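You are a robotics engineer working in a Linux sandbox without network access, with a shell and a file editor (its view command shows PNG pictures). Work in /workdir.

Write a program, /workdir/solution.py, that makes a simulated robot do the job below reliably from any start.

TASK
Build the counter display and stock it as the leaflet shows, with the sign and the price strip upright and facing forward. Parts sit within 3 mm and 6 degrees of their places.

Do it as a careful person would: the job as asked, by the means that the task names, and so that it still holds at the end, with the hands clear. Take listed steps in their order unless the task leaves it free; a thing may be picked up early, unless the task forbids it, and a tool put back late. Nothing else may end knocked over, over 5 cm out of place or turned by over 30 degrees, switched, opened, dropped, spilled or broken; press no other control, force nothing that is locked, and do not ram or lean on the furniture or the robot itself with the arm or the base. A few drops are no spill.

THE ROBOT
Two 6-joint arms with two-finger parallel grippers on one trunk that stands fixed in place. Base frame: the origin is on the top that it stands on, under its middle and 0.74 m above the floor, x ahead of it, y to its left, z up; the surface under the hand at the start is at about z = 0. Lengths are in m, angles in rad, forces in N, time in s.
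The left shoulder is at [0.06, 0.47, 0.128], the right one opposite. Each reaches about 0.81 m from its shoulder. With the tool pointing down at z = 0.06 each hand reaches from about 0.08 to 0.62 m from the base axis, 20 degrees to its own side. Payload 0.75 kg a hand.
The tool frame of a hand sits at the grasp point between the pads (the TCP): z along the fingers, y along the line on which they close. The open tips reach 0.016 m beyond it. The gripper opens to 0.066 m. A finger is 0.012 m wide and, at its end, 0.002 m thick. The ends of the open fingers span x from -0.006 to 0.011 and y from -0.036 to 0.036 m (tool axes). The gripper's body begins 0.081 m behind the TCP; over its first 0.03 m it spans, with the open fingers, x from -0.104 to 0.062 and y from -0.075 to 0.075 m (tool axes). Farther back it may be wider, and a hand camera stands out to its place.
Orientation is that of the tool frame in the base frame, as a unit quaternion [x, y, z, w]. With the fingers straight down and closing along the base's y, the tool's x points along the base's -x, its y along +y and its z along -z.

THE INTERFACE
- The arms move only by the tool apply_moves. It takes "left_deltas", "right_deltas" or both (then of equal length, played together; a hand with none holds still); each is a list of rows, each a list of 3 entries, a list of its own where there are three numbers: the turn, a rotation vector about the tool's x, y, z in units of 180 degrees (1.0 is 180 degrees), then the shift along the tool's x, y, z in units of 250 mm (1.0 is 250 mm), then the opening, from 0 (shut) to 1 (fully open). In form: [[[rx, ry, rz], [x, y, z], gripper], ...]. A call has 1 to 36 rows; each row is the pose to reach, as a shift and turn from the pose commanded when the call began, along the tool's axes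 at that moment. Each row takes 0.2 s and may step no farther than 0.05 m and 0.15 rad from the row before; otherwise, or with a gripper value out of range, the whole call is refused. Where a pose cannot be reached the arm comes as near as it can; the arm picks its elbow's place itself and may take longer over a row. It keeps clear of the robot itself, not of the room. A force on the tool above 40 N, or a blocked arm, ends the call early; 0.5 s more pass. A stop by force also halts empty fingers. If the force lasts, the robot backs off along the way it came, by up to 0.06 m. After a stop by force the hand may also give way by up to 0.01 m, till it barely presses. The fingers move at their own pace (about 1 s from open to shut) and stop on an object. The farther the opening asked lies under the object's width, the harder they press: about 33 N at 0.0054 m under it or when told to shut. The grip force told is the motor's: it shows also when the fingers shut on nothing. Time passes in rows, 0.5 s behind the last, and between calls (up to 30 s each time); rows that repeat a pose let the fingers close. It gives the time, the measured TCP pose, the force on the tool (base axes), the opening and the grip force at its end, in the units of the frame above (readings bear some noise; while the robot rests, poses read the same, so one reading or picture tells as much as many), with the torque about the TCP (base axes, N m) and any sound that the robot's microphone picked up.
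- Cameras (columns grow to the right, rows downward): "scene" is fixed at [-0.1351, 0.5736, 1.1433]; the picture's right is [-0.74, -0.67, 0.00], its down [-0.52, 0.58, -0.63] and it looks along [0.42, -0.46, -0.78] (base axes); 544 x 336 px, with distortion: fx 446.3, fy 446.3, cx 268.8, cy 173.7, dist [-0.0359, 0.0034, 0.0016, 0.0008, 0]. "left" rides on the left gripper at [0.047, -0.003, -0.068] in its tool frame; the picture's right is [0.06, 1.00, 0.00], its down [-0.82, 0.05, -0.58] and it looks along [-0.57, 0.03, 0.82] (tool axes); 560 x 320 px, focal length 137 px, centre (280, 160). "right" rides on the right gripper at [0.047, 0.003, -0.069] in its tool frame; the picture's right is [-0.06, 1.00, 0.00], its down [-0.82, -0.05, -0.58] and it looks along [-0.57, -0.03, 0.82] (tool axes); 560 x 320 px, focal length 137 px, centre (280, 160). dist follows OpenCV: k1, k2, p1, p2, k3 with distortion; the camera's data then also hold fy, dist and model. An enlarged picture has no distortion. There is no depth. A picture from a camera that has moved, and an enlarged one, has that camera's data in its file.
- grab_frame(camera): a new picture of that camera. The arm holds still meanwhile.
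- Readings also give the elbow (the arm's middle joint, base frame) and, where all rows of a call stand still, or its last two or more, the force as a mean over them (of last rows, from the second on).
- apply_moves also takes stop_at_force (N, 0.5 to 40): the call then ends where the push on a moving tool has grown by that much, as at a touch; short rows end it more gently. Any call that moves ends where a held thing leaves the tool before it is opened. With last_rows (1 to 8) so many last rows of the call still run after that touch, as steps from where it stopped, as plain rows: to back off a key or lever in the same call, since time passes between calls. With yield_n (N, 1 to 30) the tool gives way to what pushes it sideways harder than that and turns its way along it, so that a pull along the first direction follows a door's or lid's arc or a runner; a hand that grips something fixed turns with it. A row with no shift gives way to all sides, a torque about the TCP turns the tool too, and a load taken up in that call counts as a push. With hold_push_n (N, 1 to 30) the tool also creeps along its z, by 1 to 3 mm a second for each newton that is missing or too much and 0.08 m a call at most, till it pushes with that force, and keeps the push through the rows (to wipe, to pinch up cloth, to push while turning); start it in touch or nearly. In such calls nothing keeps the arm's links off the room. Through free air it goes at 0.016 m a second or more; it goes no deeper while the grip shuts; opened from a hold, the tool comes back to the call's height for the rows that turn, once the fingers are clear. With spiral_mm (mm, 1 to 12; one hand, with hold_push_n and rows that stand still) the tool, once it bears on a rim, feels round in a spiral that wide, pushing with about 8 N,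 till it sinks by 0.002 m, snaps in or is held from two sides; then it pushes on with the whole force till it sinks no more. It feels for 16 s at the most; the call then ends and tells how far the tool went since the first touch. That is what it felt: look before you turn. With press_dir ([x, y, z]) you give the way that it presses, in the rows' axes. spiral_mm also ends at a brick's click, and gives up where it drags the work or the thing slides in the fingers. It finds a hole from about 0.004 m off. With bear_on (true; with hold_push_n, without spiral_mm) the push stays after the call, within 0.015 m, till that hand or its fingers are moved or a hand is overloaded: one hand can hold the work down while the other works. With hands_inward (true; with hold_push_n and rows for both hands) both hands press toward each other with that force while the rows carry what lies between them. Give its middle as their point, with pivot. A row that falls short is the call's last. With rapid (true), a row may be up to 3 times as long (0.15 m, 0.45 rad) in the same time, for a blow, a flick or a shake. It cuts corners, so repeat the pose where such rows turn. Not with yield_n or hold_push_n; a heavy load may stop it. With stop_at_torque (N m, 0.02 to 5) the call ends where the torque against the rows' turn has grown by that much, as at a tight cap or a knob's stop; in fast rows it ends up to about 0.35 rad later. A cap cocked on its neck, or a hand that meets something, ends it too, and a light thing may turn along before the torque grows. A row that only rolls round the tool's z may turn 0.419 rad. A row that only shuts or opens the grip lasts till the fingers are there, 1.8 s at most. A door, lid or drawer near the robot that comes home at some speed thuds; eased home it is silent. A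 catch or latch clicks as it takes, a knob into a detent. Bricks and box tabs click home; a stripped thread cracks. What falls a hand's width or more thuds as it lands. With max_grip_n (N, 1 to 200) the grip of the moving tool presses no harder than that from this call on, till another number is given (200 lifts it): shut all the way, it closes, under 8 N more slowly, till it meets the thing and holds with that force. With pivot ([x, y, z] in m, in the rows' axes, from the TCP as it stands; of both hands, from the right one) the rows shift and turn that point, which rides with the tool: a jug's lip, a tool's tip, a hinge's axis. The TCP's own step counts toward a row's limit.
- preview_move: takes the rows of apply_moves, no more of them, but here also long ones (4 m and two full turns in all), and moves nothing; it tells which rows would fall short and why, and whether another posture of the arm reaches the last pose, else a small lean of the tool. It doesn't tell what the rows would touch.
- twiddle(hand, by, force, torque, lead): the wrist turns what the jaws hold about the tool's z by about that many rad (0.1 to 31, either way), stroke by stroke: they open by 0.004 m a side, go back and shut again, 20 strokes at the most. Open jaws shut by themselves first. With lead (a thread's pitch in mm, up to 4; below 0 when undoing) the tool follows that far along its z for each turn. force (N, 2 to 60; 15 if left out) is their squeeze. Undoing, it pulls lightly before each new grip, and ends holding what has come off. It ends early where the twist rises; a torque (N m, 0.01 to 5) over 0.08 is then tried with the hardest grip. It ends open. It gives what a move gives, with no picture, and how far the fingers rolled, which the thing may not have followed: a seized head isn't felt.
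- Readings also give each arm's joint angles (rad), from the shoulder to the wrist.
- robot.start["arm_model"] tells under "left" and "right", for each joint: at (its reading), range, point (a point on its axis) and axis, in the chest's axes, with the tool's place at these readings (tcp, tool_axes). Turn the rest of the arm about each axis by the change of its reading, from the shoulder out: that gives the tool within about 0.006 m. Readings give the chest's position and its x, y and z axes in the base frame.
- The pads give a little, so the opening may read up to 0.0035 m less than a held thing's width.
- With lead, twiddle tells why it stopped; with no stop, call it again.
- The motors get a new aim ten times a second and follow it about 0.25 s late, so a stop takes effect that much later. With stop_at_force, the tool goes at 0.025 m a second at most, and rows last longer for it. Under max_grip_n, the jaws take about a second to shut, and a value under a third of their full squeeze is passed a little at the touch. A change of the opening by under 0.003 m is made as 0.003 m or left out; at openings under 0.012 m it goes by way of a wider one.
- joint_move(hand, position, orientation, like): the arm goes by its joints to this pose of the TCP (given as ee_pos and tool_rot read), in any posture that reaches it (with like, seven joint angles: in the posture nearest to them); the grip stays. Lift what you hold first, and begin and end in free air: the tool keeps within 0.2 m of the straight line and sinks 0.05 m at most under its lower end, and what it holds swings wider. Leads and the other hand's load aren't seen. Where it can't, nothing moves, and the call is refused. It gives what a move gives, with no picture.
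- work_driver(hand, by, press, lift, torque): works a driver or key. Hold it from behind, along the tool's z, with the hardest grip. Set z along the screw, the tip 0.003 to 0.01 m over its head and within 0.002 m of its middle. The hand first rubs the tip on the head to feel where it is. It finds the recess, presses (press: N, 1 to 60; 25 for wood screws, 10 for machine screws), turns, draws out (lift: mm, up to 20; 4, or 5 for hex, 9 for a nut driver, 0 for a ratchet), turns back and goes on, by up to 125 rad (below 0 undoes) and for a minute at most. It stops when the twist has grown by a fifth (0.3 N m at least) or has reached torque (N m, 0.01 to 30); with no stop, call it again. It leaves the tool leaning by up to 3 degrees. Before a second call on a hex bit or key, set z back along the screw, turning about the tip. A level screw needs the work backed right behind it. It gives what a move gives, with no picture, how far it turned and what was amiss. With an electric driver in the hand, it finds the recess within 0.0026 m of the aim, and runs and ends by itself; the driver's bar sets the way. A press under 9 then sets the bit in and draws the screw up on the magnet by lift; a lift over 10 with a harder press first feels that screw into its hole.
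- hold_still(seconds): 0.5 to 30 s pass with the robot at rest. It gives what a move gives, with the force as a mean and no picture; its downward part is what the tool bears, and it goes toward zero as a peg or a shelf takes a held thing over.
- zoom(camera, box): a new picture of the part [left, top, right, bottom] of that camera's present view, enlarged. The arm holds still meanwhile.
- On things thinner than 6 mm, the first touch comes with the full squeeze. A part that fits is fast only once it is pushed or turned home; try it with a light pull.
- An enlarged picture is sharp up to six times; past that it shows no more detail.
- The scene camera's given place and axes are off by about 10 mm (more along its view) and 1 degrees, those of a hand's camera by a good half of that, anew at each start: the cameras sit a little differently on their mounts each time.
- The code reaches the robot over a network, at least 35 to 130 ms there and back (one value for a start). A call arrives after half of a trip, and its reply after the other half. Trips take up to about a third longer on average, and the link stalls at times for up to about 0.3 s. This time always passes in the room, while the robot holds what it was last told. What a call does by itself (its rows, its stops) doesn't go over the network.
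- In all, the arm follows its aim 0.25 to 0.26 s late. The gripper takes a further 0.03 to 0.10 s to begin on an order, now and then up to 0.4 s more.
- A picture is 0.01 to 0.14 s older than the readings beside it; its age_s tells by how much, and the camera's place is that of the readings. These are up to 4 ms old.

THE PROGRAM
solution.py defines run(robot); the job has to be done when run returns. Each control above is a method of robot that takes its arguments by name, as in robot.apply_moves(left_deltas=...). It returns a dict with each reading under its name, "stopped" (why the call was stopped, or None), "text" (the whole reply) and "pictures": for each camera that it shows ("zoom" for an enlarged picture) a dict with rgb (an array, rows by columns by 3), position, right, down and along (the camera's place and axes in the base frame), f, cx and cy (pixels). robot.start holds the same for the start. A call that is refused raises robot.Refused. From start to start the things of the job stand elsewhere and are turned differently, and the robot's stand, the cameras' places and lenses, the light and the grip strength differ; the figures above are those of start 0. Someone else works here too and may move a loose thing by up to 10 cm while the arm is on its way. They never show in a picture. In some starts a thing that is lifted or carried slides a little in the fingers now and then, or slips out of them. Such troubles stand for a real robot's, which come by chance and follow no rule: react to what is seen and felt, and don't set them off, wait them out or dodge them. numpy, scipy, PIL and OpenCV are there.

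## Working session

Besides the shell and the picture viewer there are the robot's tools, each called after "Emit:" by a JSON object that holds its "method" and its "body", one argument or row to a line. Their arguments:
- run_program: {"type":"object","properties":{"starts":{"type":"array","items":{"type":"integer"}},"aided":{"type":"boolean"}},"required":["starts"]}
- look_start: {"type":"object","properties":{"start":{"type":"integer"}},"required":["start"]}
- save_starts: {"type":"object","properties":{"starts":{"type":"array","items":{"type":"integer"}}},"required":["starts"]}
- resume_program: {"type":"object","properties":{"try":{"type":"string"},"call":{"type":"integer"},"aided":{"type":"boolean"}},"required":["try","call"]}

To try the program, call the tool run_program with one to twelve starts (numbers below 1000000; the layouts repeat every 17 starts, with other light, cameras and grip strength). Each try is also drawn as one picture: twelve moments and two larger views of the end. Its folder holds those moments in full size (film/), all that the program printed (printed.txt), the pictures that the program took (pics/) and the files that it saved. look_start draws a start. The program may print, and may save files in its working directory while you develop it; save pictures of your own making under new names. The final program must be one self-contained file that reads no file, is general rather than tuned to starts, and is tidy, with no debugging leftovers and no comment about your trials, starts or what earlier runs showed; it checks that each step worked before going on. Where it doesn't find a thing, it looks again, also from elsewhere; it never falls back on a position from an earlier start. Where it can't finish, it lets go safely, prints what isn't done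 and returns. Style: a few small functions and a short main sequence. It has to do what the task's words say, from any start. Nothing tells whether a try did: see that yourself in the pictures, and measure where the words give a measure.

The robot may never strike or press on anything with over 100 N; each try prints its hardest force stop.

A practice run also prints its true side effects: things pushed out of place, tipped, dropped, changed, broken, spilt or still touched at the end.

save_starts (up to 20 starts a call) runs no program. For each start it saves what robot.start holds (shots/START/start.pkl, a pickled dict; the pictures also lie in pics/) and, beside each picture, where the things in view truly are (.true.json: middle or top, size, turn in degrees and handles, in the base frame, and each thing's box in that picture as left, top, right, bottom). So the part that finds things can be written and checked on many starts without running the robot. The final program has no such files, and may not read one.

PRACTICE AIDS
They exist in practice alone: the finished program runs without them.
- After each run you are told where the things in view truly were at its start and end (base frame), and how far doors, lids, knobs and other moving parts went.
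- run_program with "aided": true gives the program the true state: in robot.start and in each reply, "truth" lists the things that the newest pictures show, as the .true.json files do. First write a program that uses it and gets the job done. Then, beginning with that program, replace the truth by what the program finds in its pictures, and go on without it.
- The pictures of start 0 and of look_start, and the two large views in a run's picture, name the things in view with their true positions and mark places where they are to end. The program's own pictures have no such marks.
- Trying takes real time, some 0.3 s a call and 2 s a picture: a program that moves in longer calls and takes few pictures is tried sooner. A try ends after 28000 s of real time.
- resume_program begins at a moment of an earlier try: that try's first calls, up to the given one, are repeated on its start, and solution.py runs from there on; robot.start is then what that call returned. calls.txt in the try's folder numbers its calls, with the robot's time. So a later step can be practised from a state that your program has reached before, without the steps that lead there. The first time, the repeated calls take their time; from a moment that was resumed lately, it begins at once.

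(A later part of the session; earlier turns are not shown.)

```bash
cd /workdir; ls; wc -l src/*.py; cat src/7_job.py
```

```text
an1.py
an2.py
an3.py
build.py
core.py
dev.pkl
dry.py
ed.py
exp.py
fake.py
lg.sh
lib0.py
mont.py
off.py
old
pics
rect.py
runs
shots
show.py
showlog.py
solution.py
src
start0
survey.pkl
tmp
vis.py
vis2.py
   66 src/1_geometry.py
  107 src/2_shapes.py
  219 src/3_vision.py
  223 src/4_arm.py
   86 src/5_things.py
  305 src/6_cell.py
  462 src/7_job.py
   56 src/dev.py
   16 src/exp1.py
   12 src/exp2.py
   19 src/exp_pole.py
   21 src/exp_self.py
   19 src/exp_stand.py
 1611 total


# ---------------------------------------------------------------- handling the parts

CLEAR, HOVER, GAPE = 0.05, 8 * MM, 16 * MM
SLIDE = spread(np.array([6, 0.3, 6]), np.array([0.5, 10, 0.5]))


def station(arm, T, rise, opening, obstacles, slack=0):
    """What it costs to bring the tool straight down to a pose; infinite where that can't be done."""
    postures = []
    for height in np.linspace(rise, 0, 4):
        postures.append(arm.joints(raised(T, height)))
        if not allowed(postures[-1], slack) or np.abs(postures[-1] - postures[0]).max() > 1:
            return np.inf
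    gap = min(obstacles.gap(arm.balls(q, opening)) for q in postures)
    return np.inf if gap < -1.5 * MM - 0.1 * slack else max(map(strain, postures)) + 2 * max(0, 1 - gap / 0.008) ** 2


def best_turn(arm, thing, T, grasp, opening, obstacles, slack=0):
    """The cost of the grasp with the thing at that pose, and which of the thing's alike turns is best for it."""
    rise = max(CLEAR, thing.depth + 0.025)
    costs = [station(arm, T @ turn @ grasp, rise, opening, obstacles, slack) for turn in thing.alike]
    return min(costs), thing.alike[np.argmin(costs)]


def heights(thing, seat):
    """How far each point of the thing's foot is above where it belongs."""
    foot = thing.shape.points[thing.shape.points[:, 2] < 0.1 * MM]
    return (apply(thing.T, foot) - apply(seat, foot))[:, 2]


def aside(thing, seat):
    """How far the thing stands beside that place, however it may lean."""
    spine = np.outer(np.linspace(0, 2, 5), thing.shape.centre)
    return norm((apply(thing.T, spine) - apply(seat, spine))[:, :2], axis=1).min()


def sits(thing, seat):
    return aside(thing, seat) < 2.7 * MM and np.abs(heights(thing, seat)).max() < 4.5 * MM


class Builder(Surveyor):
    """Takes the parts to their seats."""

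    def __init__(self, robot):
        super().__init__(robot)
        self.sign = next(thing for thing in self.things if thing.shape is SIGN)

    def seat_of(self, thing):
        """Where the thing's seat now is, going by what bears it."""
        shifts = [np.zeros(3)] * (not thing.supports)
        for support in thing.supports:
            points, rim = support.shape.points, thing.seat[:3, 3] + [0, 0, thing.depth]
            touch = np.clip(apply(inv(support.seat), rim), points.min(0), points.max(0))
            shifts.append(apply(support.T, touch) - apply(self.plinth.T @ support.seat, touch))
        return pose(np.mean(shifts, 0) * [1, 1, 0]) @ self.plinth.T @ thing.seat

    def plan(self, thing, start, end):
        """The cheapest way to move the thing between two poses with one grasp: its cost, the arm, the grasp, and
        the turn of the thing to which the grasp applies."""
        best, itself = (np.inf,), Obstacles([Body(raised(np.eye(4), 1), thing.shape)])
        around = {arm: self.obstacles(arm, alone=True, without=thing) for arm in self.arms}
        for grasp, arm in itertools.product(thing.grasps, self.arms):
            if grasp.cost < best[0] and itself.gap(hand_balls(raised(grasp.T, 1), 0)[-len(GRIPPER):]) > -3 * MM:
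                leave, _ = best_turn(arm, thing, raised(end, thing.drop), grasp.T, grasp.width + 4 * MM, around[arm])
                if grasp.cost + leave < best[0]:
                    take, turn = best_turn(arm, thing, start, grasp.T, grasp.width + GAPE, around[arm])
                    best = min(best, (grasp.cost + take + leave, arm, grasp, turn), key=lambda plan: plan[0])
        return best

    @contextlib.contextmanager
    def foreseen(self, thing):
        """For planning: lets the parts that come before this one stand in their seats."""
        earlier = {t: (t.local, t.parent) for t in self.things[:self.things.index(thing)] if not t.done}
        for t in earlier:
            t.put(self.plinth.T @ t.seat)
        yield
        for t in earlier:
            t.local, t.parent = earlier[t]

    def clear_spots(self, thing):
        """Random poses in which the thing would stand free on the table."""
        obstacles = self.obstacles(self.arms[0], alone=True, without=thing)
        for x, y, yaw in RANDOM.uniform((-0.25, -0.45, 0), (0.2, 0.15, 2 * np.pi), (6000, 3)):
            T = self.plinth.T @ pose((x, y, 0), rz(yaw))
            if obstacles.distances(apply(T, thing.shape.points[::15])).min() > (0.05 if thing.round else 0.02):
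                yield T

    def stopovers(self, thing):
        """Places where the thing can be left for a while: clear spots, or for a side the other one's free slot."""
        sides = [side for side in self.things if side.shape is thing.shape is SIDE]
        slots = [self.seat_of(side) for side in sides if side is not thing]
        free = [T for T in slots if all(aside(side, T) > 0.02 for side in sides if side.found)]
        return self.clear_spots(thing) if thing.stands else free

    def next_leg(self, thing):
        """The plan for the thing's next move, and where that ends if not at its seat."""
        def onward(T):
            with self.foreseen(thing):
                return self.plan(thing, T, self.seat_of(thing))

        direct = onward(thing.T)
        legs = [(direct[0], direct, None)]
        for count, T in enumerate(itertools.islice(self.stopovers(thing), 30 if thing.round else 200)):
            if min(leg[0] for leg in legs) < (1.4 + 0.1 * count if thing.round else 3 + 0.04 * count):
                break
            first = self.plan(thing, thing.T, T)
            if first[0] < np.inf:
                legs.append((1 + first[0] + onward(T)[0], first, T))
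        cost, plan, stop = min(legs, key=lambda leg: leg[0])
        if cost == np.inf:
            raise Trouble(f'neither arm can take the {thing.name} to its place')
        print('==', thing.name, plan[1].name, round(cost, 2), 'direct', round(direct[0], 2), 'tilt', round(np.degrees(np.arcsin(-plan[2].T[2, 0]))), (apply(plan[2].T, PINCH) / MM).round(), None if stop is None else stop[:3, 3].round(3))  #dev
        return plan[1:], stop

    def sight(self, thing, arm, reaches):
        """Takes a close look at a thing that stands, and fits it from several places if the first fit is poor."""
        start, view, results = thing.T, self.look(arm, thing.points(5)), []
        for x, y in ((0, 0), (12, 0), (-12, 0), (0, 12), (0, -12)):
            thing.put(pose(start[:3, :3] @ (x, y, 0) * [MM, MM, 0]) @ start, thing.parent)
            share, _ = fit([view], {thing: on_table(thing)}, [thing], self.bodies(), reaches)
            results.append((share[thing] - 0.1 * bool(results), thing.T))
            print('pick look', round(share[thing], 2), dev_gap(start, thing.T))  #dev
            if share[thing] > 0.5:
                break
        share, T = max(results, key=lambda result: result[0])
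        thing.put(T if share > 0.3 else start, thing.parent)
        dev_show(self, [view], [thing], 'pick')  #dev
        if share <= 0.3:
            raise Trouble(f'the {thing.name} is not where it was')

    def pick(self, thing, arm, grasp, turn):
        """Comes down on the thing in steps, looking after each, and lifts it."""
        thing.put(thing.T @ turn, thing.parent)
        self.park(self.other(arm))
        self.travel(arm, raised(thing.T @ grasp.T, CLEAR))
        arm.jaws(grasp.width + GAPE)
        self.sight(thing, arm, (10, 6, 3, 1.5, 1))
        for height in (0.022, 0):
            arm.go(raised(thing.T @ grasp.T, height), 0.012)
            self.sight(thing, arm, (4, 2.5, 1.5, 1))
        if not arm.settle(thing.T @ grasp.T):
            raise Trouble(f'the {arm.name} hand does not get down to the {thing.name}')
        arm.jaws(0)
        print('grip', arm.width, dev_gap(thing.T @ grasp.T, arm.T))  #dev
        if abs(arm.width + 1.2 * MM - grasp.width) > 2 * MM:
            raise Trouble(f'the fingers did not close on the {thing.name}')
        off = untwist(inv(thing.T @ grasp.T) @ arm.T) * [1, 0, 1, 0, 1, 0]
        thing.home, thing.grasp = thing.T, grasp
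        thing.put(arm.T @ inv(grasp.T @ twist(off)), arm)
        arm.go(raised(arm.T, thing.depth + 0.025), 0.01)
        self.fit_held(thing, [self.look(arm, thing.points(5))])

    def spot_for(self, thing, grasp):
        """A handy clear spot of the table for the held thing, with the tool at that pose in the thing's axes."""
        arm, obstacles = thing.parent, self.obstacles(thing.parent, alone=True)
        spots = list(itertools.islice(self.clear_spots(thing), 800))
        costs = [station(arm, T @ grasp, CLEAR, OPEN, obstacles) + 0.2 * norm(arm.joints(T @ grasp) - arm.q) for T in spots]
        if min(costs, default=np.inf) == np.inf:
            raise Trouble(f'there is no room to stand the {thing.name} on the table')
        return spots[np.argmin(costs)]

    def straighten(self, thing):
        """Turns a held plate back between the fingers: rocks it on to its foot on the table, under a light grip."""
        arm = thing.parent
        meant = pose(apply(inv(thing.local), PINCH), thing.grasp.T[:3, :3]) @ pose(-PINCH)
        tool = self.spot_for(thing, meant) @ meant
        now, then = (apply(tool @ T, thing.shape.points) for T in (thing.local, inv(meant)))
        touch = pose((then - now)[now[:, 2].argmin()]) @ tool
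        print('stand', thing.name, tool[:3, 3], dev_gap(inv(meant), thing.local))  #dev
        self.travel(arm, raised(touch, 0.025))
        arm.go(raised(touch, -2 * MM), 0.004, free=False)
        arm.jaws(0, force=5)
        arm.go(raised(tool, -4 * MM), 0.003, free=False)
        print('stood', dev_gap(tool @ inv(meant), arm.T @ inv(meant)), DEV['force'], arm.width)  #dev
        arm.jaws(0)
        thing.put(arm.T @ inv(meant), arm)
        arm.rise(CLEAR)

    def set_down(self, thing, T=None):
        """Stands the held thing on the table, at that pose or at any clear spot, and lets go."""
        arm = thing.parent
        T = self.spot_for(thing, inv(thing.local)) if T is None else T
        self.park(self.other(arm))
        self.travel(arm, raised(T, 0.035) @ inv(thing.local))
        with contextlib.suppress(Trouble):
            self.fit_held(thing, [self.look(arm, thing.points(5))])
        arm.go(raised(T, 0.012) @ inv(thing.local), 0.008)
        arm.go(raised(T, -4 * MM) @ inv(thing.local), 0.004, free=False)
        print('set down', dev_gap(T, thing.T))  #dev
        arm.jaws(thing.grasp.width + GAPE)
        thing.put(pose((thing.T - T)[:3, 3] * [1, 1, 0]) @ T)
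        arm.rise(CLEAR)

    def watch(self, holder, thing):
        """Brings the free arm's camera to where it sees the held thing's foot broadside, and from another side than
        the holder's camera."""
        arm, foot, choices = self.other(holder), thing.T[:3, 3], []
        low = RANDOM.permutation(thing.points()[thing.shape.points[:, 2] < 0.03])[:40]
        length = np.linalg.svd(low - low.mean(0))[2][0] * (not thing.round)
        own = foot - (holder.T @ holder.eye)[:3, 3]
        for T, view in self.viewpoints(arm, [foot], (0.18, 0.33), (25, 80), 1500):
            way = foot - view.camera.T[:3, 3]
            angles = norm(np.cross(way, own)) / norm(way) / norm(own) * (1 - 0.9 * (way @ length / norm(way)) ** 2)
            shown = [view.shows(points, self.bodies()).mean() for points in (low, self.plinth.points(20))]
            choices.append((shown[0] * shown[1] ** 0.5 * angles / norm(way) ** 0.3, T))
        self.visit(arm, choices)

    def fit_held(self, thing, views, around={}):
        """Finds how the thing sits in the fingers, along with the bodies and cameras around it; tries other turns
        and slides between the fingers if the first fit is poor."""
        arm = thing.parent
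        pinch = Body(arm.T @ pose(PINCH))
        thing.put(thing.T, pinch)
        start, sought, results = (pinch.local, thing.local), [body for body in around if body.shape], []
        before = {b: b.local for b in sought}  #dev
        up, along = arm.T[2, :3], np.cross(arm.T[2, :3], (0, 1, 0))
        nudges = [pose(turn=ry(a * DEG)) for a in (0, 7, -7, 15, -15, 25, -25)] + [pose(-10 * MM * up)]
        for nudge in nudges + [pose(slide * MM * along) for slide in (12, -12, 24, -24)]:
            pinch.local, thing.local = start[0] @ nudge, start[1]
            share, _ = fit(views, around | {pinch: SLIDE, thing: LOOSE}, [thing, *sought], self.bodies(),
                           (9, 6, 4, 2.5, 1.5, 1))
            results.append((share[thing] - 0.06 * bool(results), thing.T, [share[body] for body in sought]))
            print('  held', len(results) - 1, dev_gap(start[0] @ start[1], thing.T), *[f"{getattr(b, 'name', 'plinth')} {share[b]:.2f} {dev_gap(before[b], b.local) if b is self.plinth else ''}" for b in share])  #dev
            around, sought = {}, []
            if share[thing] > 0.6:
                break
        share, T, _ = max(results, key=lambda result: result[0])
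        thing.put(T if share > 0.2 else start[0] @ start[1], arm)
        dev_show(self, views, [thing, *before])  #dev
        if share <= 0.2 or np.median(results[0][2] or 1) < 0.3:
            raise Trouble(f'the {thing.name} or the display is not where it should be')

    def inspect(self, thing, arms):
        """Pictures of the thing and the display, and the cameras and bodies whose poses they are to settle."""
        views, foot = [], thing.points()[thing.shape.points[:, 2] < 0.04]
        for arm in arms:
            views.append(self.look(arm, np.vstack([self.plinth.points(5), thing.points(5)])))
            if thing.shape.radius < 0.1:
                views.append(self.look(arm, np.vstack([foot, foot - [0, 0, HOVER + 5 * MM]]), views[-1].camera))
        built = {t: LOOSE for t in self.things if t.done and not t.round}
        return views, {view.camera: CAMERA for view in views} | {self.plinth: on_table(self.plinth) / 4} | built

    def peck(self, arm, thing, seat, rim, wide):
        """Tries the opening lightly, a little to one side or the other, till the thing sinks in."""
        for _ in range(3):
            T = pose(np.r_[RANDOM.normal(0, wide, 2), 0]) @ seat
            arm.go(raised(T, rim + 3 * MM) @ inv(thing.local), 0.005)
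            above = dev_gap(raised(seat, rim), thing.T)  #dev
            arm.go(raised(T, rim - 4 * MM) @ inv(thing.local), 0.003, free=False)
            print('peck', above, dev_gap(raised(seat, rim), thing.T))  #dev
            if heights(thing, seat).mean() < rim - 2 * MM:
                return True
        return False

    def insert(self, arm, thing, seat, exact):
        """Works the thing down into its place, with both cameras telling how far it has got."""
        def lower(height, shift=(0, 0, 0), free=False):
            arm.go(pose(shift) @ raised(seat(), thing.drop + height) @ inv(thing.local), 0.004, free)

        last = np.inf
        for attempt in range(10):
            self.fit_held(thing, *self.inspect(thing, self.arms))
            height, low = heights(thing, seat()).max(), heights(thing, seat()).min()
            print('heights', (low / MM).round(1), (height / MM).round(1), dev_gap(seat(), thing.T))  #dev
            if height < thing.drop + min(2 + 0.25 * attempt, 3.5) * MM:
                if aside(thing, seat()) < (1.3 + 0.15 * attempt if exact else 6) * MM:
                    return
                arm.go(raised(arm.T, 5 * MM))
                lower(4 * MM, free=True)
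                lower(-1 * MM)
            elif low < thing.depth - 4 * MM < height - 1 * MM and not thing.supports:
                uphill = np.r_[thing.T[2, :2], 0] * (np.ptp(thing.shape.points, axis=0) > 0.01)
                shift = seat()[:3, :3] @ uphill / norm(uphill) * -3 * MM
                print('slide', shift)  #dev
                arm.go(pose(shift + (seat() - thing.T)[:3, 3] * [1, 1, 0]) @ arm.T, free=False)
                lower(-2 * MM, shift)
            elif height < min(thing.depth - 2 * MM, last - 1.5 * MM) or self.peck(
                    arm, thing, seat(), min(height, thing.depth), min(attempt, 5) * 0.12 * MM):
                lower(-1 * MM)
            last = height if height > thing.drop + 2 * MM else np.inf
        raise Trouble(f'the {thing.name} does not go in')

    def turn_for(self, thing, T):
        """The best of the alike turns in which the held thing can be let down to that pose, if there is one."""
        cost, turn = best_turn(thing.parent, thing, raised(T, thing.drop), inv(thing.local), thing.grasp.width,
                               self.obstacles(thing.parent, alone=True), slack=0.015)
        return turn if cost < np.inf else None

    def carry(self, thing, T):
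        """Brings the held thing over that pose, minding how it turns between the fingers; gives its alike turn."""
        arm, front = thing.parent, pose(self.plinth.T[:3, 0] * -thing.ahead)
        self.park(self.other(arm))
        for _ in range(4):
            held, turn = thing.local, self.turn_for(thing, T)
            if turn is not None:
                self.travel(arm, front @ front @ raised(T @ turn, thing.depth + 0.025) @ inv(held))
            elif thing.stands:
                break
            else:
                self.straighten(thing)
            self.fit_held(thing, [self.look(arm, thing.points(5))])
            if turn is not None and norm(untwist(inv(held) @ thing.local)[3:]) < 5 * DEG:
                arm.go(front @ raised(T @ turn, thing.depth + HOVER) @ inv(thing.local), 0.008)
                return turn
        raise Trouble(f'the {thing.name} can not be put in as it is held')

    def place(self, thing, stop):
        """Puts the held thing in its seat or in another slot, lets go, and sees where it has come to rest."""
        def spot():
            return self.seat_of(thing) if stop is None else stop

        arm, turn = thing.parent, self.carry(thing, spot())
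        self.watch(arm, thing)
        self.insert(arm, thing, lambda: spot() @ turn, thing.slides and stop is None)
        arm.jaws(thing.grasp.width + 5 * MM)
        thing.put(pose((thing.T - spot())[:3, 3] * [0.5, 0.5, 0]) @ spot(), self.plinth if stop is None else None)
        arm.rise(CLEAR)
        arm.jaws(OPEN)
        views, around = self.inspect(thing, self.arms)
        share, _ = fit(views, around | {thing: 2 * LOOSE}, [thing, *[body for body in around if body.shape]],
                       self.bodies(), (8, 5, 3, 1.5, 1))
        print('left', round(share[thing], 2), dev_gap(spot(), thing.T))  #dev
        dev_show(self, views, list(share))  #dev
        if share[thing] < 0.3:
            raise Trouble(f'the {thing.name} did not stay where it was put')

    def review(self):
        """Looks at the display from two sides, and notes which parts sit in their places."""
        placed = [t for t in self.things if t.found and t.parent not in self.arms and aside(t, self.seat_of(t)) < 0.015]
        points, views = np.vstack([body.points(12) for body in (self.plinth, *placed)]), []
        for arm in self.arms:
            if not self.held_by(arm):
                self.park(self.other(arm))
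                places = self.viewpoints(arm, [points.mean(0)], (0.22, 0.32), (30, 70), 400)
                self.visit(arm, [(view.shows(points, self.bodies()).mean(), T) for T, view in places])
                views.append(self.look(arm, points))
        for thing in placed:
            thing.put(thing.T, self.plinth)
        free = {view.camera: CAMERA for view in views} | dict.fromkeys(placed, LOOSE)
        free[self.plinth] = on_table(self.plinth) / 4
        share, _ = fit(views, free, [self.plinth, *placed], self.bodies(), (6, 4, 2.5, 1.5))
        print('review', *[f'{t.name} {share[t]:.2f} {dev_gap(self.seat_of(t), t.T)}' for t in placed], sep='\n      ')  #dev
        dev_show(self, views, list(share), 'review')  #dev
        for thing in placed[::-1]:
            bears = any(other.done and thing in other.supports for other in self.things)
            thing.found = bears or share[thing] > 0.2
            thing.done = bears or thing.found and sits(thing, self.seat_of(thing))
            thing.troubles += not thing.done

    def deliver(self, thing, stop):
        """Takes the held thing to that stopover, or to its seat if there is none."""
        if stop is not None and thing.stands:
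            turn = self.turn_for(thing, stop)
            self.set_down(thing, None if turn is None else stop @ turn)
        else:
            self.place(thing, stop)

    def install(self, thing):
        """Brings the thing to its seat, by way of another place where one grasp will not do. If it is still in the
        hand after trouble, it is tried again or put back, in turns."""
        if thing.found and thing.parent not in self.arms and aside(thing, self.seat_of(thing)) < 0.015:
            self.review()
        for _ in range(4):
            if thing.done:
                return
            if not thing.found:
                raise Trouble(f'the {thing.name} has not been found')
            if thing.parent in self.arms:
                self.deliver(thing, thing.stop if thing.troubles % 2 else thing.home)
            else:
                plan, thing.stop = self.next_leg(thing)
                self.pick(thing, *plan)
                self.deliver(thing, thing.stop)
            thing.done = sits(thing, self.seat_of(thing))
        if not thing.done:
            raise Trouble(f'the {thing.name} does not come to sit right')

    def make_room(self, thing):
        """Sets a jar or spray aside now if it would be hard to get at once the display stands."""
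        try:
            plan, stop = self.next_leg(thing)
        except Trouble:
            return
        if stop is not None:
            self.pick(thing, *plan)
            self.deliver(thing, stop)

    def back_off(self):
        """After trouble: notes what has left the fingers, and raises the hands clear."""
        reply = self.robot.hold_still(seconds=1)
        for arm in self.arms:
            arm.read(reply)
            for thing in self.held_by(arm):
                if arm.width < (thing.grasp.width - 1.2 * MM) / 2:
                    thing.put(None)
                    thing.found = False
            if not self.held_by(arm):
                arm.jaws(arm.width + 8 * MM)
            if arm.T[2, 3] < 0.23:
                arm.rise(0.06)
            if not self.held_by(arm):
                arm.jaws(OPEN)

    def held(self):
        return [thing for thing in self.things if thing.parent in self.arms]

    def to_do(self):
        """The parts that are still to be tried; only the one in a hand, if there is one."""
        return [thing for thing in self.held() or self.things
                if not thing.done and thing.troubles < 6 and all(support.done for support in thing.supports)]

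    def build(self):
        for thing in self.held():
            if thing.stands:
                self.set_down(thing)
        for thing in self.things[::-1]:
            if thing.round and thing.found and thing.troubles < 3 and not (self.sign.done or self.held()):
                with thing.blamed():
                    self.make_room(thing)
        while self.to_do():
            thing = self.to_do()[0]
            with thing.blamed():
                self.install(thing)
            if not self.to_do():
                self.review()

    def finish(self):
        """Puts back what a hand still holds, and takes the hands away."""
        self.unseen = False
        for thing in self.held():
            attempt(self.deliver, thing, thing.home)
        for thing in self.held():
            attempt(self.set_down, thing)
        for arm in self.arms:
            attempt(self.park, arm)


def attempt(step, *arguments):
    """Runs a step; tells whether it worked, and prints why if not."""
    try:
        step(*arguments)
        return True
    except Exception as trouble:
        print('Trouble:', trouble)
        if not isinstance(trouble, Trouble): print('CRASH', traceback.format_exc()[-900:])  #dev
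        return False


def run(robot):
    job = Builder(robot)
    if any(attempt(job.get_ready) for _ in range(3)):
        for _ in range(20):
            if attempt(job.survey) and attempt(job.build):
                break
            attempt(job.back_off)
            dev_trouble(job)  #dev
        job.finish()
    for thing in job.things:
        if not thing.done:
            print(f'Not done: the {thing.name} is not in its place.')
```

```bash
cd /workdir; cat src/4_arm.py src/5_things.py
```

```text
# ---------------------------------------------------------------- the arms

UPPER_ARM, FOREARM, HAND, OPEN = np.array([0.05955, 0, 0.3]), 0.3, 0.1997, 0.066
LIMITS = np.array([[-1.12, -1.7, 0.48, -2.95, 0.35, -2.95], [1.328, 1.12, 2.95, 2.95, 2.08, 2.95]])
STOPS = np.r_[1.335, np.full(5, np.pi)]
ERRORS = np.r_[np.full(6, 0.03), spread(np.array([40, 40, 6]), np.array([0.6, 0.6, 4])), spread(np.array([7, 7, 12]), 0.6)]


def finger_balls():
    """Balls that fill one finger: x, y from its inner face, z, radius (mm)."""
    balls = []
    for z in (14.5, 11, 7, 2, -4, -11, -20, -31, -44, -60, -76):
        back = min(16 - z, 71)
        inner, outer, wide = 0.25 + 0.095 * back, 1.85 + 0.41 * back, 5 + 0.32 * back
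        radius = max(1.2, (outer - inner) / 2)
        balls += [(2.7 - 0.04 * back + x, outer - radius, z, radius) for x in np.linspace(radius - wide, wide - radius, 4)]
    return np.array(balls) * MM


FINGER = finger_balls()
GRIPPER = MM * np.array([(x, y, -106, 31) for x in (-18, 10) for y in (-54, -18, 18, 54)] + [
    (52, 0, -86, 24), (30, 0, -112, 28), (-96, 0, -123, 42), (-58, 0, -123, 36), (0, 0, -150, 48), (0, 0, -190, 48)])


def hand_balls(T, width):
    fingers = [(FINGER + [0, width / 2, 0, 0]) * [1, sign, 1, 1] for sign in (1, -1)]
    balls = np.vstack([*fingers, GRIPPER])
    return np.c_[apply(T, balls[:, :3]), balls[:, 3]]


def from_shoulder(q, sign=1):
    """The tool's pose in this posture, with the shoulder as the origin."""
    swing = rz(sign * q[0])
    forearm = swing @ ry(q[1] + q[2])
    R = forearm @ rz(sign * q[3]) @ ry(q[4]) @ rz(sign * q[5])
    return pose(swing @ ry(q[1]) @ UPPER_ARM + FOREARM * forearm[:, 2] + HAND * R[:, 2], R)


def cramped(q):
    """By how much the hand comes too near to its own arm's foot or upper arm."""
    if q[2] < 2.2:
        return -1
    hand = hand_balls(from_shoulder(np.r_[0, q[1:]]), OPEN)
    to_foot = norm(np.maximum(0, np.c_[norm(hand[:, :2], axis=1) - 0.086, hand[:, 2] + 0.057]), axis=1)
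    to_arm = cdist(hand[:, :3], np.outer(np.linspace(0, 0.13, 5), ry(q[1])[:, 2])).min(1)
    return (hand[:, 3] + np.maximum(0.038 - to_foot, 0.064 - to_arm)).max()


def allowed(q, slack=0):
    return (q > LIMITS[0] - slack).all() and (q < np.minimum(LIMITS[1] + slack, STOPS)).all() and cramped(q) < 0.2 * slack


def camera_pose(picture):
    U, _, V = np.linalg.svd(np.stack([picture['right'], picture['down'], picture['along']], 1))
    return pose(picture['position'], U @ V)


class Arm:
    """One arm: its geometry with the errors found by calibration, and moves that allow for the joints' friction."""

    def __init__(self, robot, name):
        self.robot, self.name, self.sign = robot, name, 1 if name == 'right' else -1
        model, picture = robot.start['arm_model'][name], robot.start['pictures'][name]
        self.shoulder = np.array(model['point'][1]) + [0, 0, robot.start['chest position'][2]]
        self.mount = inv(self.forward(np.delete(model['at'], 2))) @ camera_pose(picture)
        self.white, self.focal = table_colour(picture['rgb'][:160]), picture['f']
        self.lag = np.array([[-2, 2, -2, -3, -2, -2], [2, 38, 13, 4, 4, 4]]) * 1e-3
        self.sightings, self.opening, self.in_step, self.base = [], OPEN, False, Body(None)
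        self.set_errors(np.zeros(18))
        self.read(robot.start)
        self.aim = self.q.copy()

    def set_errors(self, errors):
        self.errors, self.offsets = errors, errors[:6]
        self.base.local, self.eye = twist(errors[6:12]), self.mount @ twist(errors[12:])

    def forward(self, q):
        return pose(self.shoulder) @ from_shoulder(q, self.sign)

    def tool(self, q):
        return self.base.T @ self.forward(q + self.offsets)

    @property
    def T(self):
        return self.tool(self.q)

    def joints(self, T):
        """The joint readings at which the tool truly has this pose; the elbow straightens if it is too far."""
        T = inv(self.base.T) @ T
        wrist, upper = T[:3, 3] - HAND * T[:3, 2] - self.shoulder, norm(UPPER_ARM)
        swing, crook = np.arctan2(wrist[1], wrist[0]), np.arctan2(UPPER_ARM[0], UPPER_ARM[2])
        bend = np.arccos(np.clip((wrist @ wrist - upper ** 2 - FOREARM ** 2) / (2 * upper * FOREARM), -1, 1))
        lift = np.arctan2(norm(wrist[:2]), wrist[2]) - np.arctan2(FOREARM * np.sin(bend), upper + FOREARM * np.cos(bend))
        M = (rz(swing) @ ry(lift + bend)).T @ T[:3, :3]
        return np.array([self.sign * swing, lift - crook, bend + crook, self.sign * np.arctan2(M[1, 2], M[0, 2]),
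                         np.arccos(np.clip(M[2, 2], -1, 1)), self.sign * np.arctan2(M[2, 1], -M[2, 0])]) - self.offsets

    def balls(self, q, width):
        T = self.tool(q)
        shoulder, elbow = apply(self.base.T, [self.shoulder, self.shoulder + rz(self.sign * q[0]) @ ry(q[1]) @ UPPER_ARM])
        links = np.vstack([np.linspace(T[:3, 3] - HAND * T[:3, 2], elbow, 7), np.linspace(elbow, shoulder, 6)[1:4]])
        return np.vstack([hand_balls(T, width), np.c_[links, np.full(len(links), 0.048)]])

    def refined(self, q, T, turn_error):
        """The rounded joint readings, made finer by a tool pose that was read with them."""
        def gap(q):
            return untwist(inv(T) @ self.forward(q)) / spread(0.1, turn_error)
        J = np.stack([(gap(q + 1e-6 * e) - gap(q)) / 1e-6 for e in np.eye(6)], 1)
        return q - np.linalg.solve(J.T @ J + np.eye(6) / 5e-4 ** 2, J.T @ gap(q))

    def read(self, reply):
        T = pose(reply[self.name + '_ee_pos'], Rotation.from_quat(reply[self.name + '_tool_rot']).as_matrix())
        self.q = self.refined(np.delete(reply[self.name + '_joint angles'], 2), T, 0.06)
        self.width = reply[self.name + '_grip_width']

    def trail(self, q):
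        """By how much the joints stay behind their aim, going up and going down; the shoulder's grows with the reach."""
        reach = norm((self.forward(q) @ [0, 0, -HAND / 2, 1])[:2] - self.shoulder[:2])
        return self.lag + np.outer([0.02, 0.075], np.eye(6)[1]) * (reach - 0.5)

    def get_in_step(self):
        """Makes the robot's commanded pose the one that is reckoned with here (in free air only)."""
        T = self.forward(self.aim)
        try:
            self.read(self.robot.joint_move(hand=self.name, position=T[:3, 3].tolist(), like=np.insert(self.aim, 2, 0).tolist(),
                                            orientation=Rotation.from_matrix(T[:3, :3]).as_quat().tolist()))
            self.in_step = True
        except self.robot.Refused:
            pass

    def rows(self, a, b):
        x = untwist(inv(self.forward(a)) @ self.forward(b))
        return int(max(norm(x[:3]) / 0.044, norm(x[3:]) / 0.13)) + 1

    def send(self, aims, **options):
        """Aims at these postures in turn, with more between them where a step would be too long."""
        aims = np.minimum(aims, STOPS)
        aims = [q for a, b in zip([self.aim, *aims], aims) for q in np.linspace(a, b, self.rows(a, b) + 1)[1:]]
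        for first in range(0, len(aims), 36):
            part, back = aims[first:first + 36], inv(self.forward(self.aim))
            steps = [untwist(back @ self.forward(q)) for q in part]
            rows = [[(x[3:] / np.pi).tolist(), (x[:3] / 0.25).tolist(), self.opening / OPEN] for x in steps]
            try:
                reply = self.robot.apply_moves(**{self.name + '_deltas': rows}, **options)
            except self.robot.Refused as refusal:
                raise Trouble(f'a move of the {self.name} arm was refused: {refusal}')
            self.read(reply)
            DEV['force'] = reply.get(self.name + '_gripper_force')  #dev
            self.aim = part[-1]
            if reply['stopped'] or 'out of reach' in reply['text']:
                self.aim, self.in_step = self.q - self.trail(self.q).mean(0), False
                print('!', [v for k, v in reply.items() if 'reach' in k], self.q, part[-1])  #dev
                raise Trouble(f'the {self.name} arm was stopped: {reply["stopped"] or "out of reach"}')

    def follow(self, path, free=True):
        """Goes through these joint readings, aiming past each by what the joints trail; learns that in free air.
        Where a joint turns back, its slack is first taken up gently."""
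        aims, at, aim, way, run = [], self.q, self.aim, np.zeros(6), np.zeros(6)
        for q in path:
            moves, sign = np.abs(q - at) > 6e-4, np.sign(q - at)
            run = np.where(moves, run * (sign == way) + np.abs(q - at), run)
            trail = np.where(sign > 0, *self.trail(q))
            taut = np.where(moves, at - trail, aim)
            aims += list(np.linspace(aim, taut, int(np.abs(taut - aim).max() / 0.015) + 1)[1:])
            aim = np.where(moves, q - trail, aim)
            at, way = np.where(moves, q, at), np.where(moves, sign, way)
            aims.append(aim)
        self.send(aims + aims[-1:])
        DEV.setdefault('moves', []).append(dict(arm=self.name, q=self.q, aim=self.aim, way=way, run=run, want=path[-1], path=np.array(path), free=free, held=self.opening == 0))  #dev
        for j in np.flatnonzero(run > 0.008) if free else ():
            back = int(way[j] < 0)
            self.lag[back, j] += (0.5 if j in (1, 2) else 0.2) * (self.q[j] - self.aim[j] - self.trail(self.q)[back, j])

    def line(self, A, B, step=0.02):
        x = untwist(inv(A) @ B)
        count = int(max(norm(x[:3]) / step, norm(x[3:]) / 0.08)) + 1
        return [self.joints(A @ twist(x * (k + 1) / count)) for k in range(count)]

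    def swing(self, a, b, step=0.028):
        """The straight way between two postures, in even steps of the tool."""
        share = np.linspace(0, 1, 13)
        tools = [self.forward(a + (b - a) * s) for s in share]
        moves = [untwist(inv(A) @ B) for A, B in zip(tools, tools[1:])]
        length = np.cumsum([0] + [max(norm(x[:3]) / step, norm(x[3:]) / 0.09, 1e-6) for x in moves])
        return [a + (b - a) * s for s in np.interp(np.linspace(0, length[-1], int(length[-1]) + 2)[1:], length, share)]

    def go(self, T, step=0.02, free=True):
        self.follow(self.line(self.T, T, step), free)

    def settle(self, T):
        """Makes up for what the tool has stayed behind; tells whether it is near enough then."""
        for tolerance in (1.5, 1.5, 2, 2.5, 3):
            if norm((self.T - T)[:3, 3]) > tolerance * MM:
                self.go(T)
        return norm((self.T - T)[:3, 3]) < 5 * MM

    def jaws(self, opening, force=200):
        self.opening = float(np.clip(opening, 0, OPEN))
        self.send([self.aim], max_grip_n=force)

    def rise(self, height):
        way = self.line(self.T, raised(self.T, height), 0.01)
        path = list(itertools.takewhile(lambda q: allowed(q, 0.022), way))
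        if path:
            self.follow(path)

    def calibrate(self, camera, covariance):
        """Adds a sighting of the camera's pose, and fits the joints' offsets, the arm's base and the camera's mount
        to all of them but one that is far off."""
        def misses(errors):
            self.set_errors(errors)
            seen = [weight @ untwist(inv(self.tool(q) @ self.eye) @ T) for q, T, weight in self.sightings]
            return np.concatenate([errors / ERRORS, *seen])

        weight = np.linalg.cholesky(inv(covariance + np.diag(spread(0.4, 0.12) ** 2))).T
        self.sightings.append((self.q, camera, weight))
        solution = least_squares(misses, self.errors, x_scale=ERRORS, loss='soft_l1', f_scale=2)
        off = norm(misses(solution.x)[18:].reshape(-1, 6), axis=1)
        print('  off', off.round(1))  #dev
        if len(off) > 5 and off.max() > 12:
            del self.sightings[off.argmax()]


# ---------------------------------------------------------------- the parts and how to hold them

PINCH = np.array([2.7, 0, 10]) * MM
Grasp = namedtuple('Grasp', 'T width cost')


def pinches(width, points, azimuths, tilts, cost=0):
    """Grasps, in a thing's axes, that pinch it at one of the points (mm); the first point is the best."""
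    grasps = []
    for point, azimuth, tilt in itertools.product(np.array(points) * MM, azimuths, tilts):
        T = pose(point, lean(azimuth, tilt)) @ pose(-PINCH)
        awkward = 1.2 * (1 + T[2, 2]) + 0.3 * (tilt > 0) + 8 * norm(point - np.array(points[0]) * MM)
        grasps.append(Grasp(T, width * MM, cost + awkward))
    return grasps


def yaws(degrees):
    return [pose(turn=rz(a * DEG)) for a in degrees]


def resting(shape, degrees, turn=np.eye(3), level=0):
    """Poses in which the shape, so turned, rests at that level (mm) with its middle over the origin."""
    T = pose(turn=turn) @ pose(-shape.centre)
    return [yaw @ raised(T, level * MM - apply(T, shape.points)[:, 2].min()) for yaw in yaws(degrees)]


class Thing(Body):
    """A part of the display. Its seat is in the plinth's axes. It comes to it from `ahead` in front and sinks in by
    `depth`, the last `drop` by itself (all in mm). It may rest in each of the groups of poses; `alike` are the
    turns that leave it the same. A thing that `slides` is not centred by its seat."""

    def __init__(self, name, shape, seat, depth, grasps, rests, alike=(0,), supports=(), drop=0, ahead=0,
                 slides=False):
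        super().__init__(None, shape)
        self.name, self.seat, self.supports = name, pose(np.array(seat) * MM), supports
        self.depth, self.drop, self.ahead = depth * MM, drop * MM, ahead * MM
        self.slides, self.stands = slides, len(alike) > 1
        self.grasps = sorted(grasps, key=lambda grasp: grasp.cost)
        self.rests, self.alike, self.round = rests, yaws(alike), len(alike) > 2
        self.found, self.done, self.troubles = False, False, 0
        self.home = self.stop = self.grasp = None

    @contextlib.contextmanager
    def blamed(self):
        """Counts a failure of the enclosed steps as one of this thing's troubles."""
        try:
            yield
        except Exception:
            self.troubles += 1
            raise


def parts_of_display():
    """The parts in the order of the leaflet's steps."""
    tilts, all_round, square = range(-60, 61, 10), range(0, 360, 10), np.arange(-9, 10, 3)

    def side(name, y):
        grasps = pinches(6, [(8, 0, 60), (-3, 0, 50), (14, 0, 36), (-20, 0, 28)], (0, 180), range(-70, 71, 5))
        rests = [resting(SIDE, 90 + square, level=4)] + [resting(SIDE, range(0, 360, 6), rx(a * DEG)) for a in (90, -90)]
        return Thing(f'{name} side', SIDE, (15, y, 6), 14, grasps, rests)

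    def board(colour, well, x, z):
        shape, grasps = board_shape(colour, well), pinches(48, [(0, 0, 10.5)], (90,), range(-40, 41, 5))
        grasps += pinches(52 - 2 * well, [(0, 0, 13)], (0,), range(-40, 41, 5), cost=2)
        rests = [resting(shape, range(0, 180, 3))]
        return Thing(f'{colour} board', shape, (x, 0, z), 13, grasps, rests, (0, 180), sides, ahead=8)

    def plate(name, shape, seat, depth, points, **more):
        rests = [resting(shape, square, level=4), resting(shape, range(0, 180, 3), ry(90 * DEG))]
        return Thing(name, shape, seat, depth, pinches(4, points, (90, 270), tilts), rests, **more)

    def good(name, shape, seat, width, height, shelf, ahead):
        rests = [resting(shape, (0,)), resting(shape, all_round, ry(90 * DEG))]
        return Thing(name, shape, seat, 9, pinches(width, [(0, 0, height)], (0,), tilts), rests, all_round, [shelf], ahead=ahead)

    sides = [side('right', -105), side('left', 105)]
    white, green = board('white', 19, -25, 42), board('green', 16, 25, 82)
    return [*sides, white, green,
            plate('price strip', STRIP, (-64, 0, 6), 14, [(0, 0, 34), (0, 30, 34)], drop=7, ahead=3),
            plate('sign', SIGN, (61, 0, 110), 40, [(0, y, 76) for y in (0, 25, 50, 75)], supports=sides,
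                  drop=2, slides=True),
            *[good('spray', SPRAY, (25, y, 87), 30, 28, green, 0) for y in WELLS],
            *[good(f'{colour} jar', jar_shape(colour), (-25, y, 47), 36, 25, white, 3)
              for colour, y in zip(('red', 'orange', 'teal', 'purple'), WELLS)]]
```

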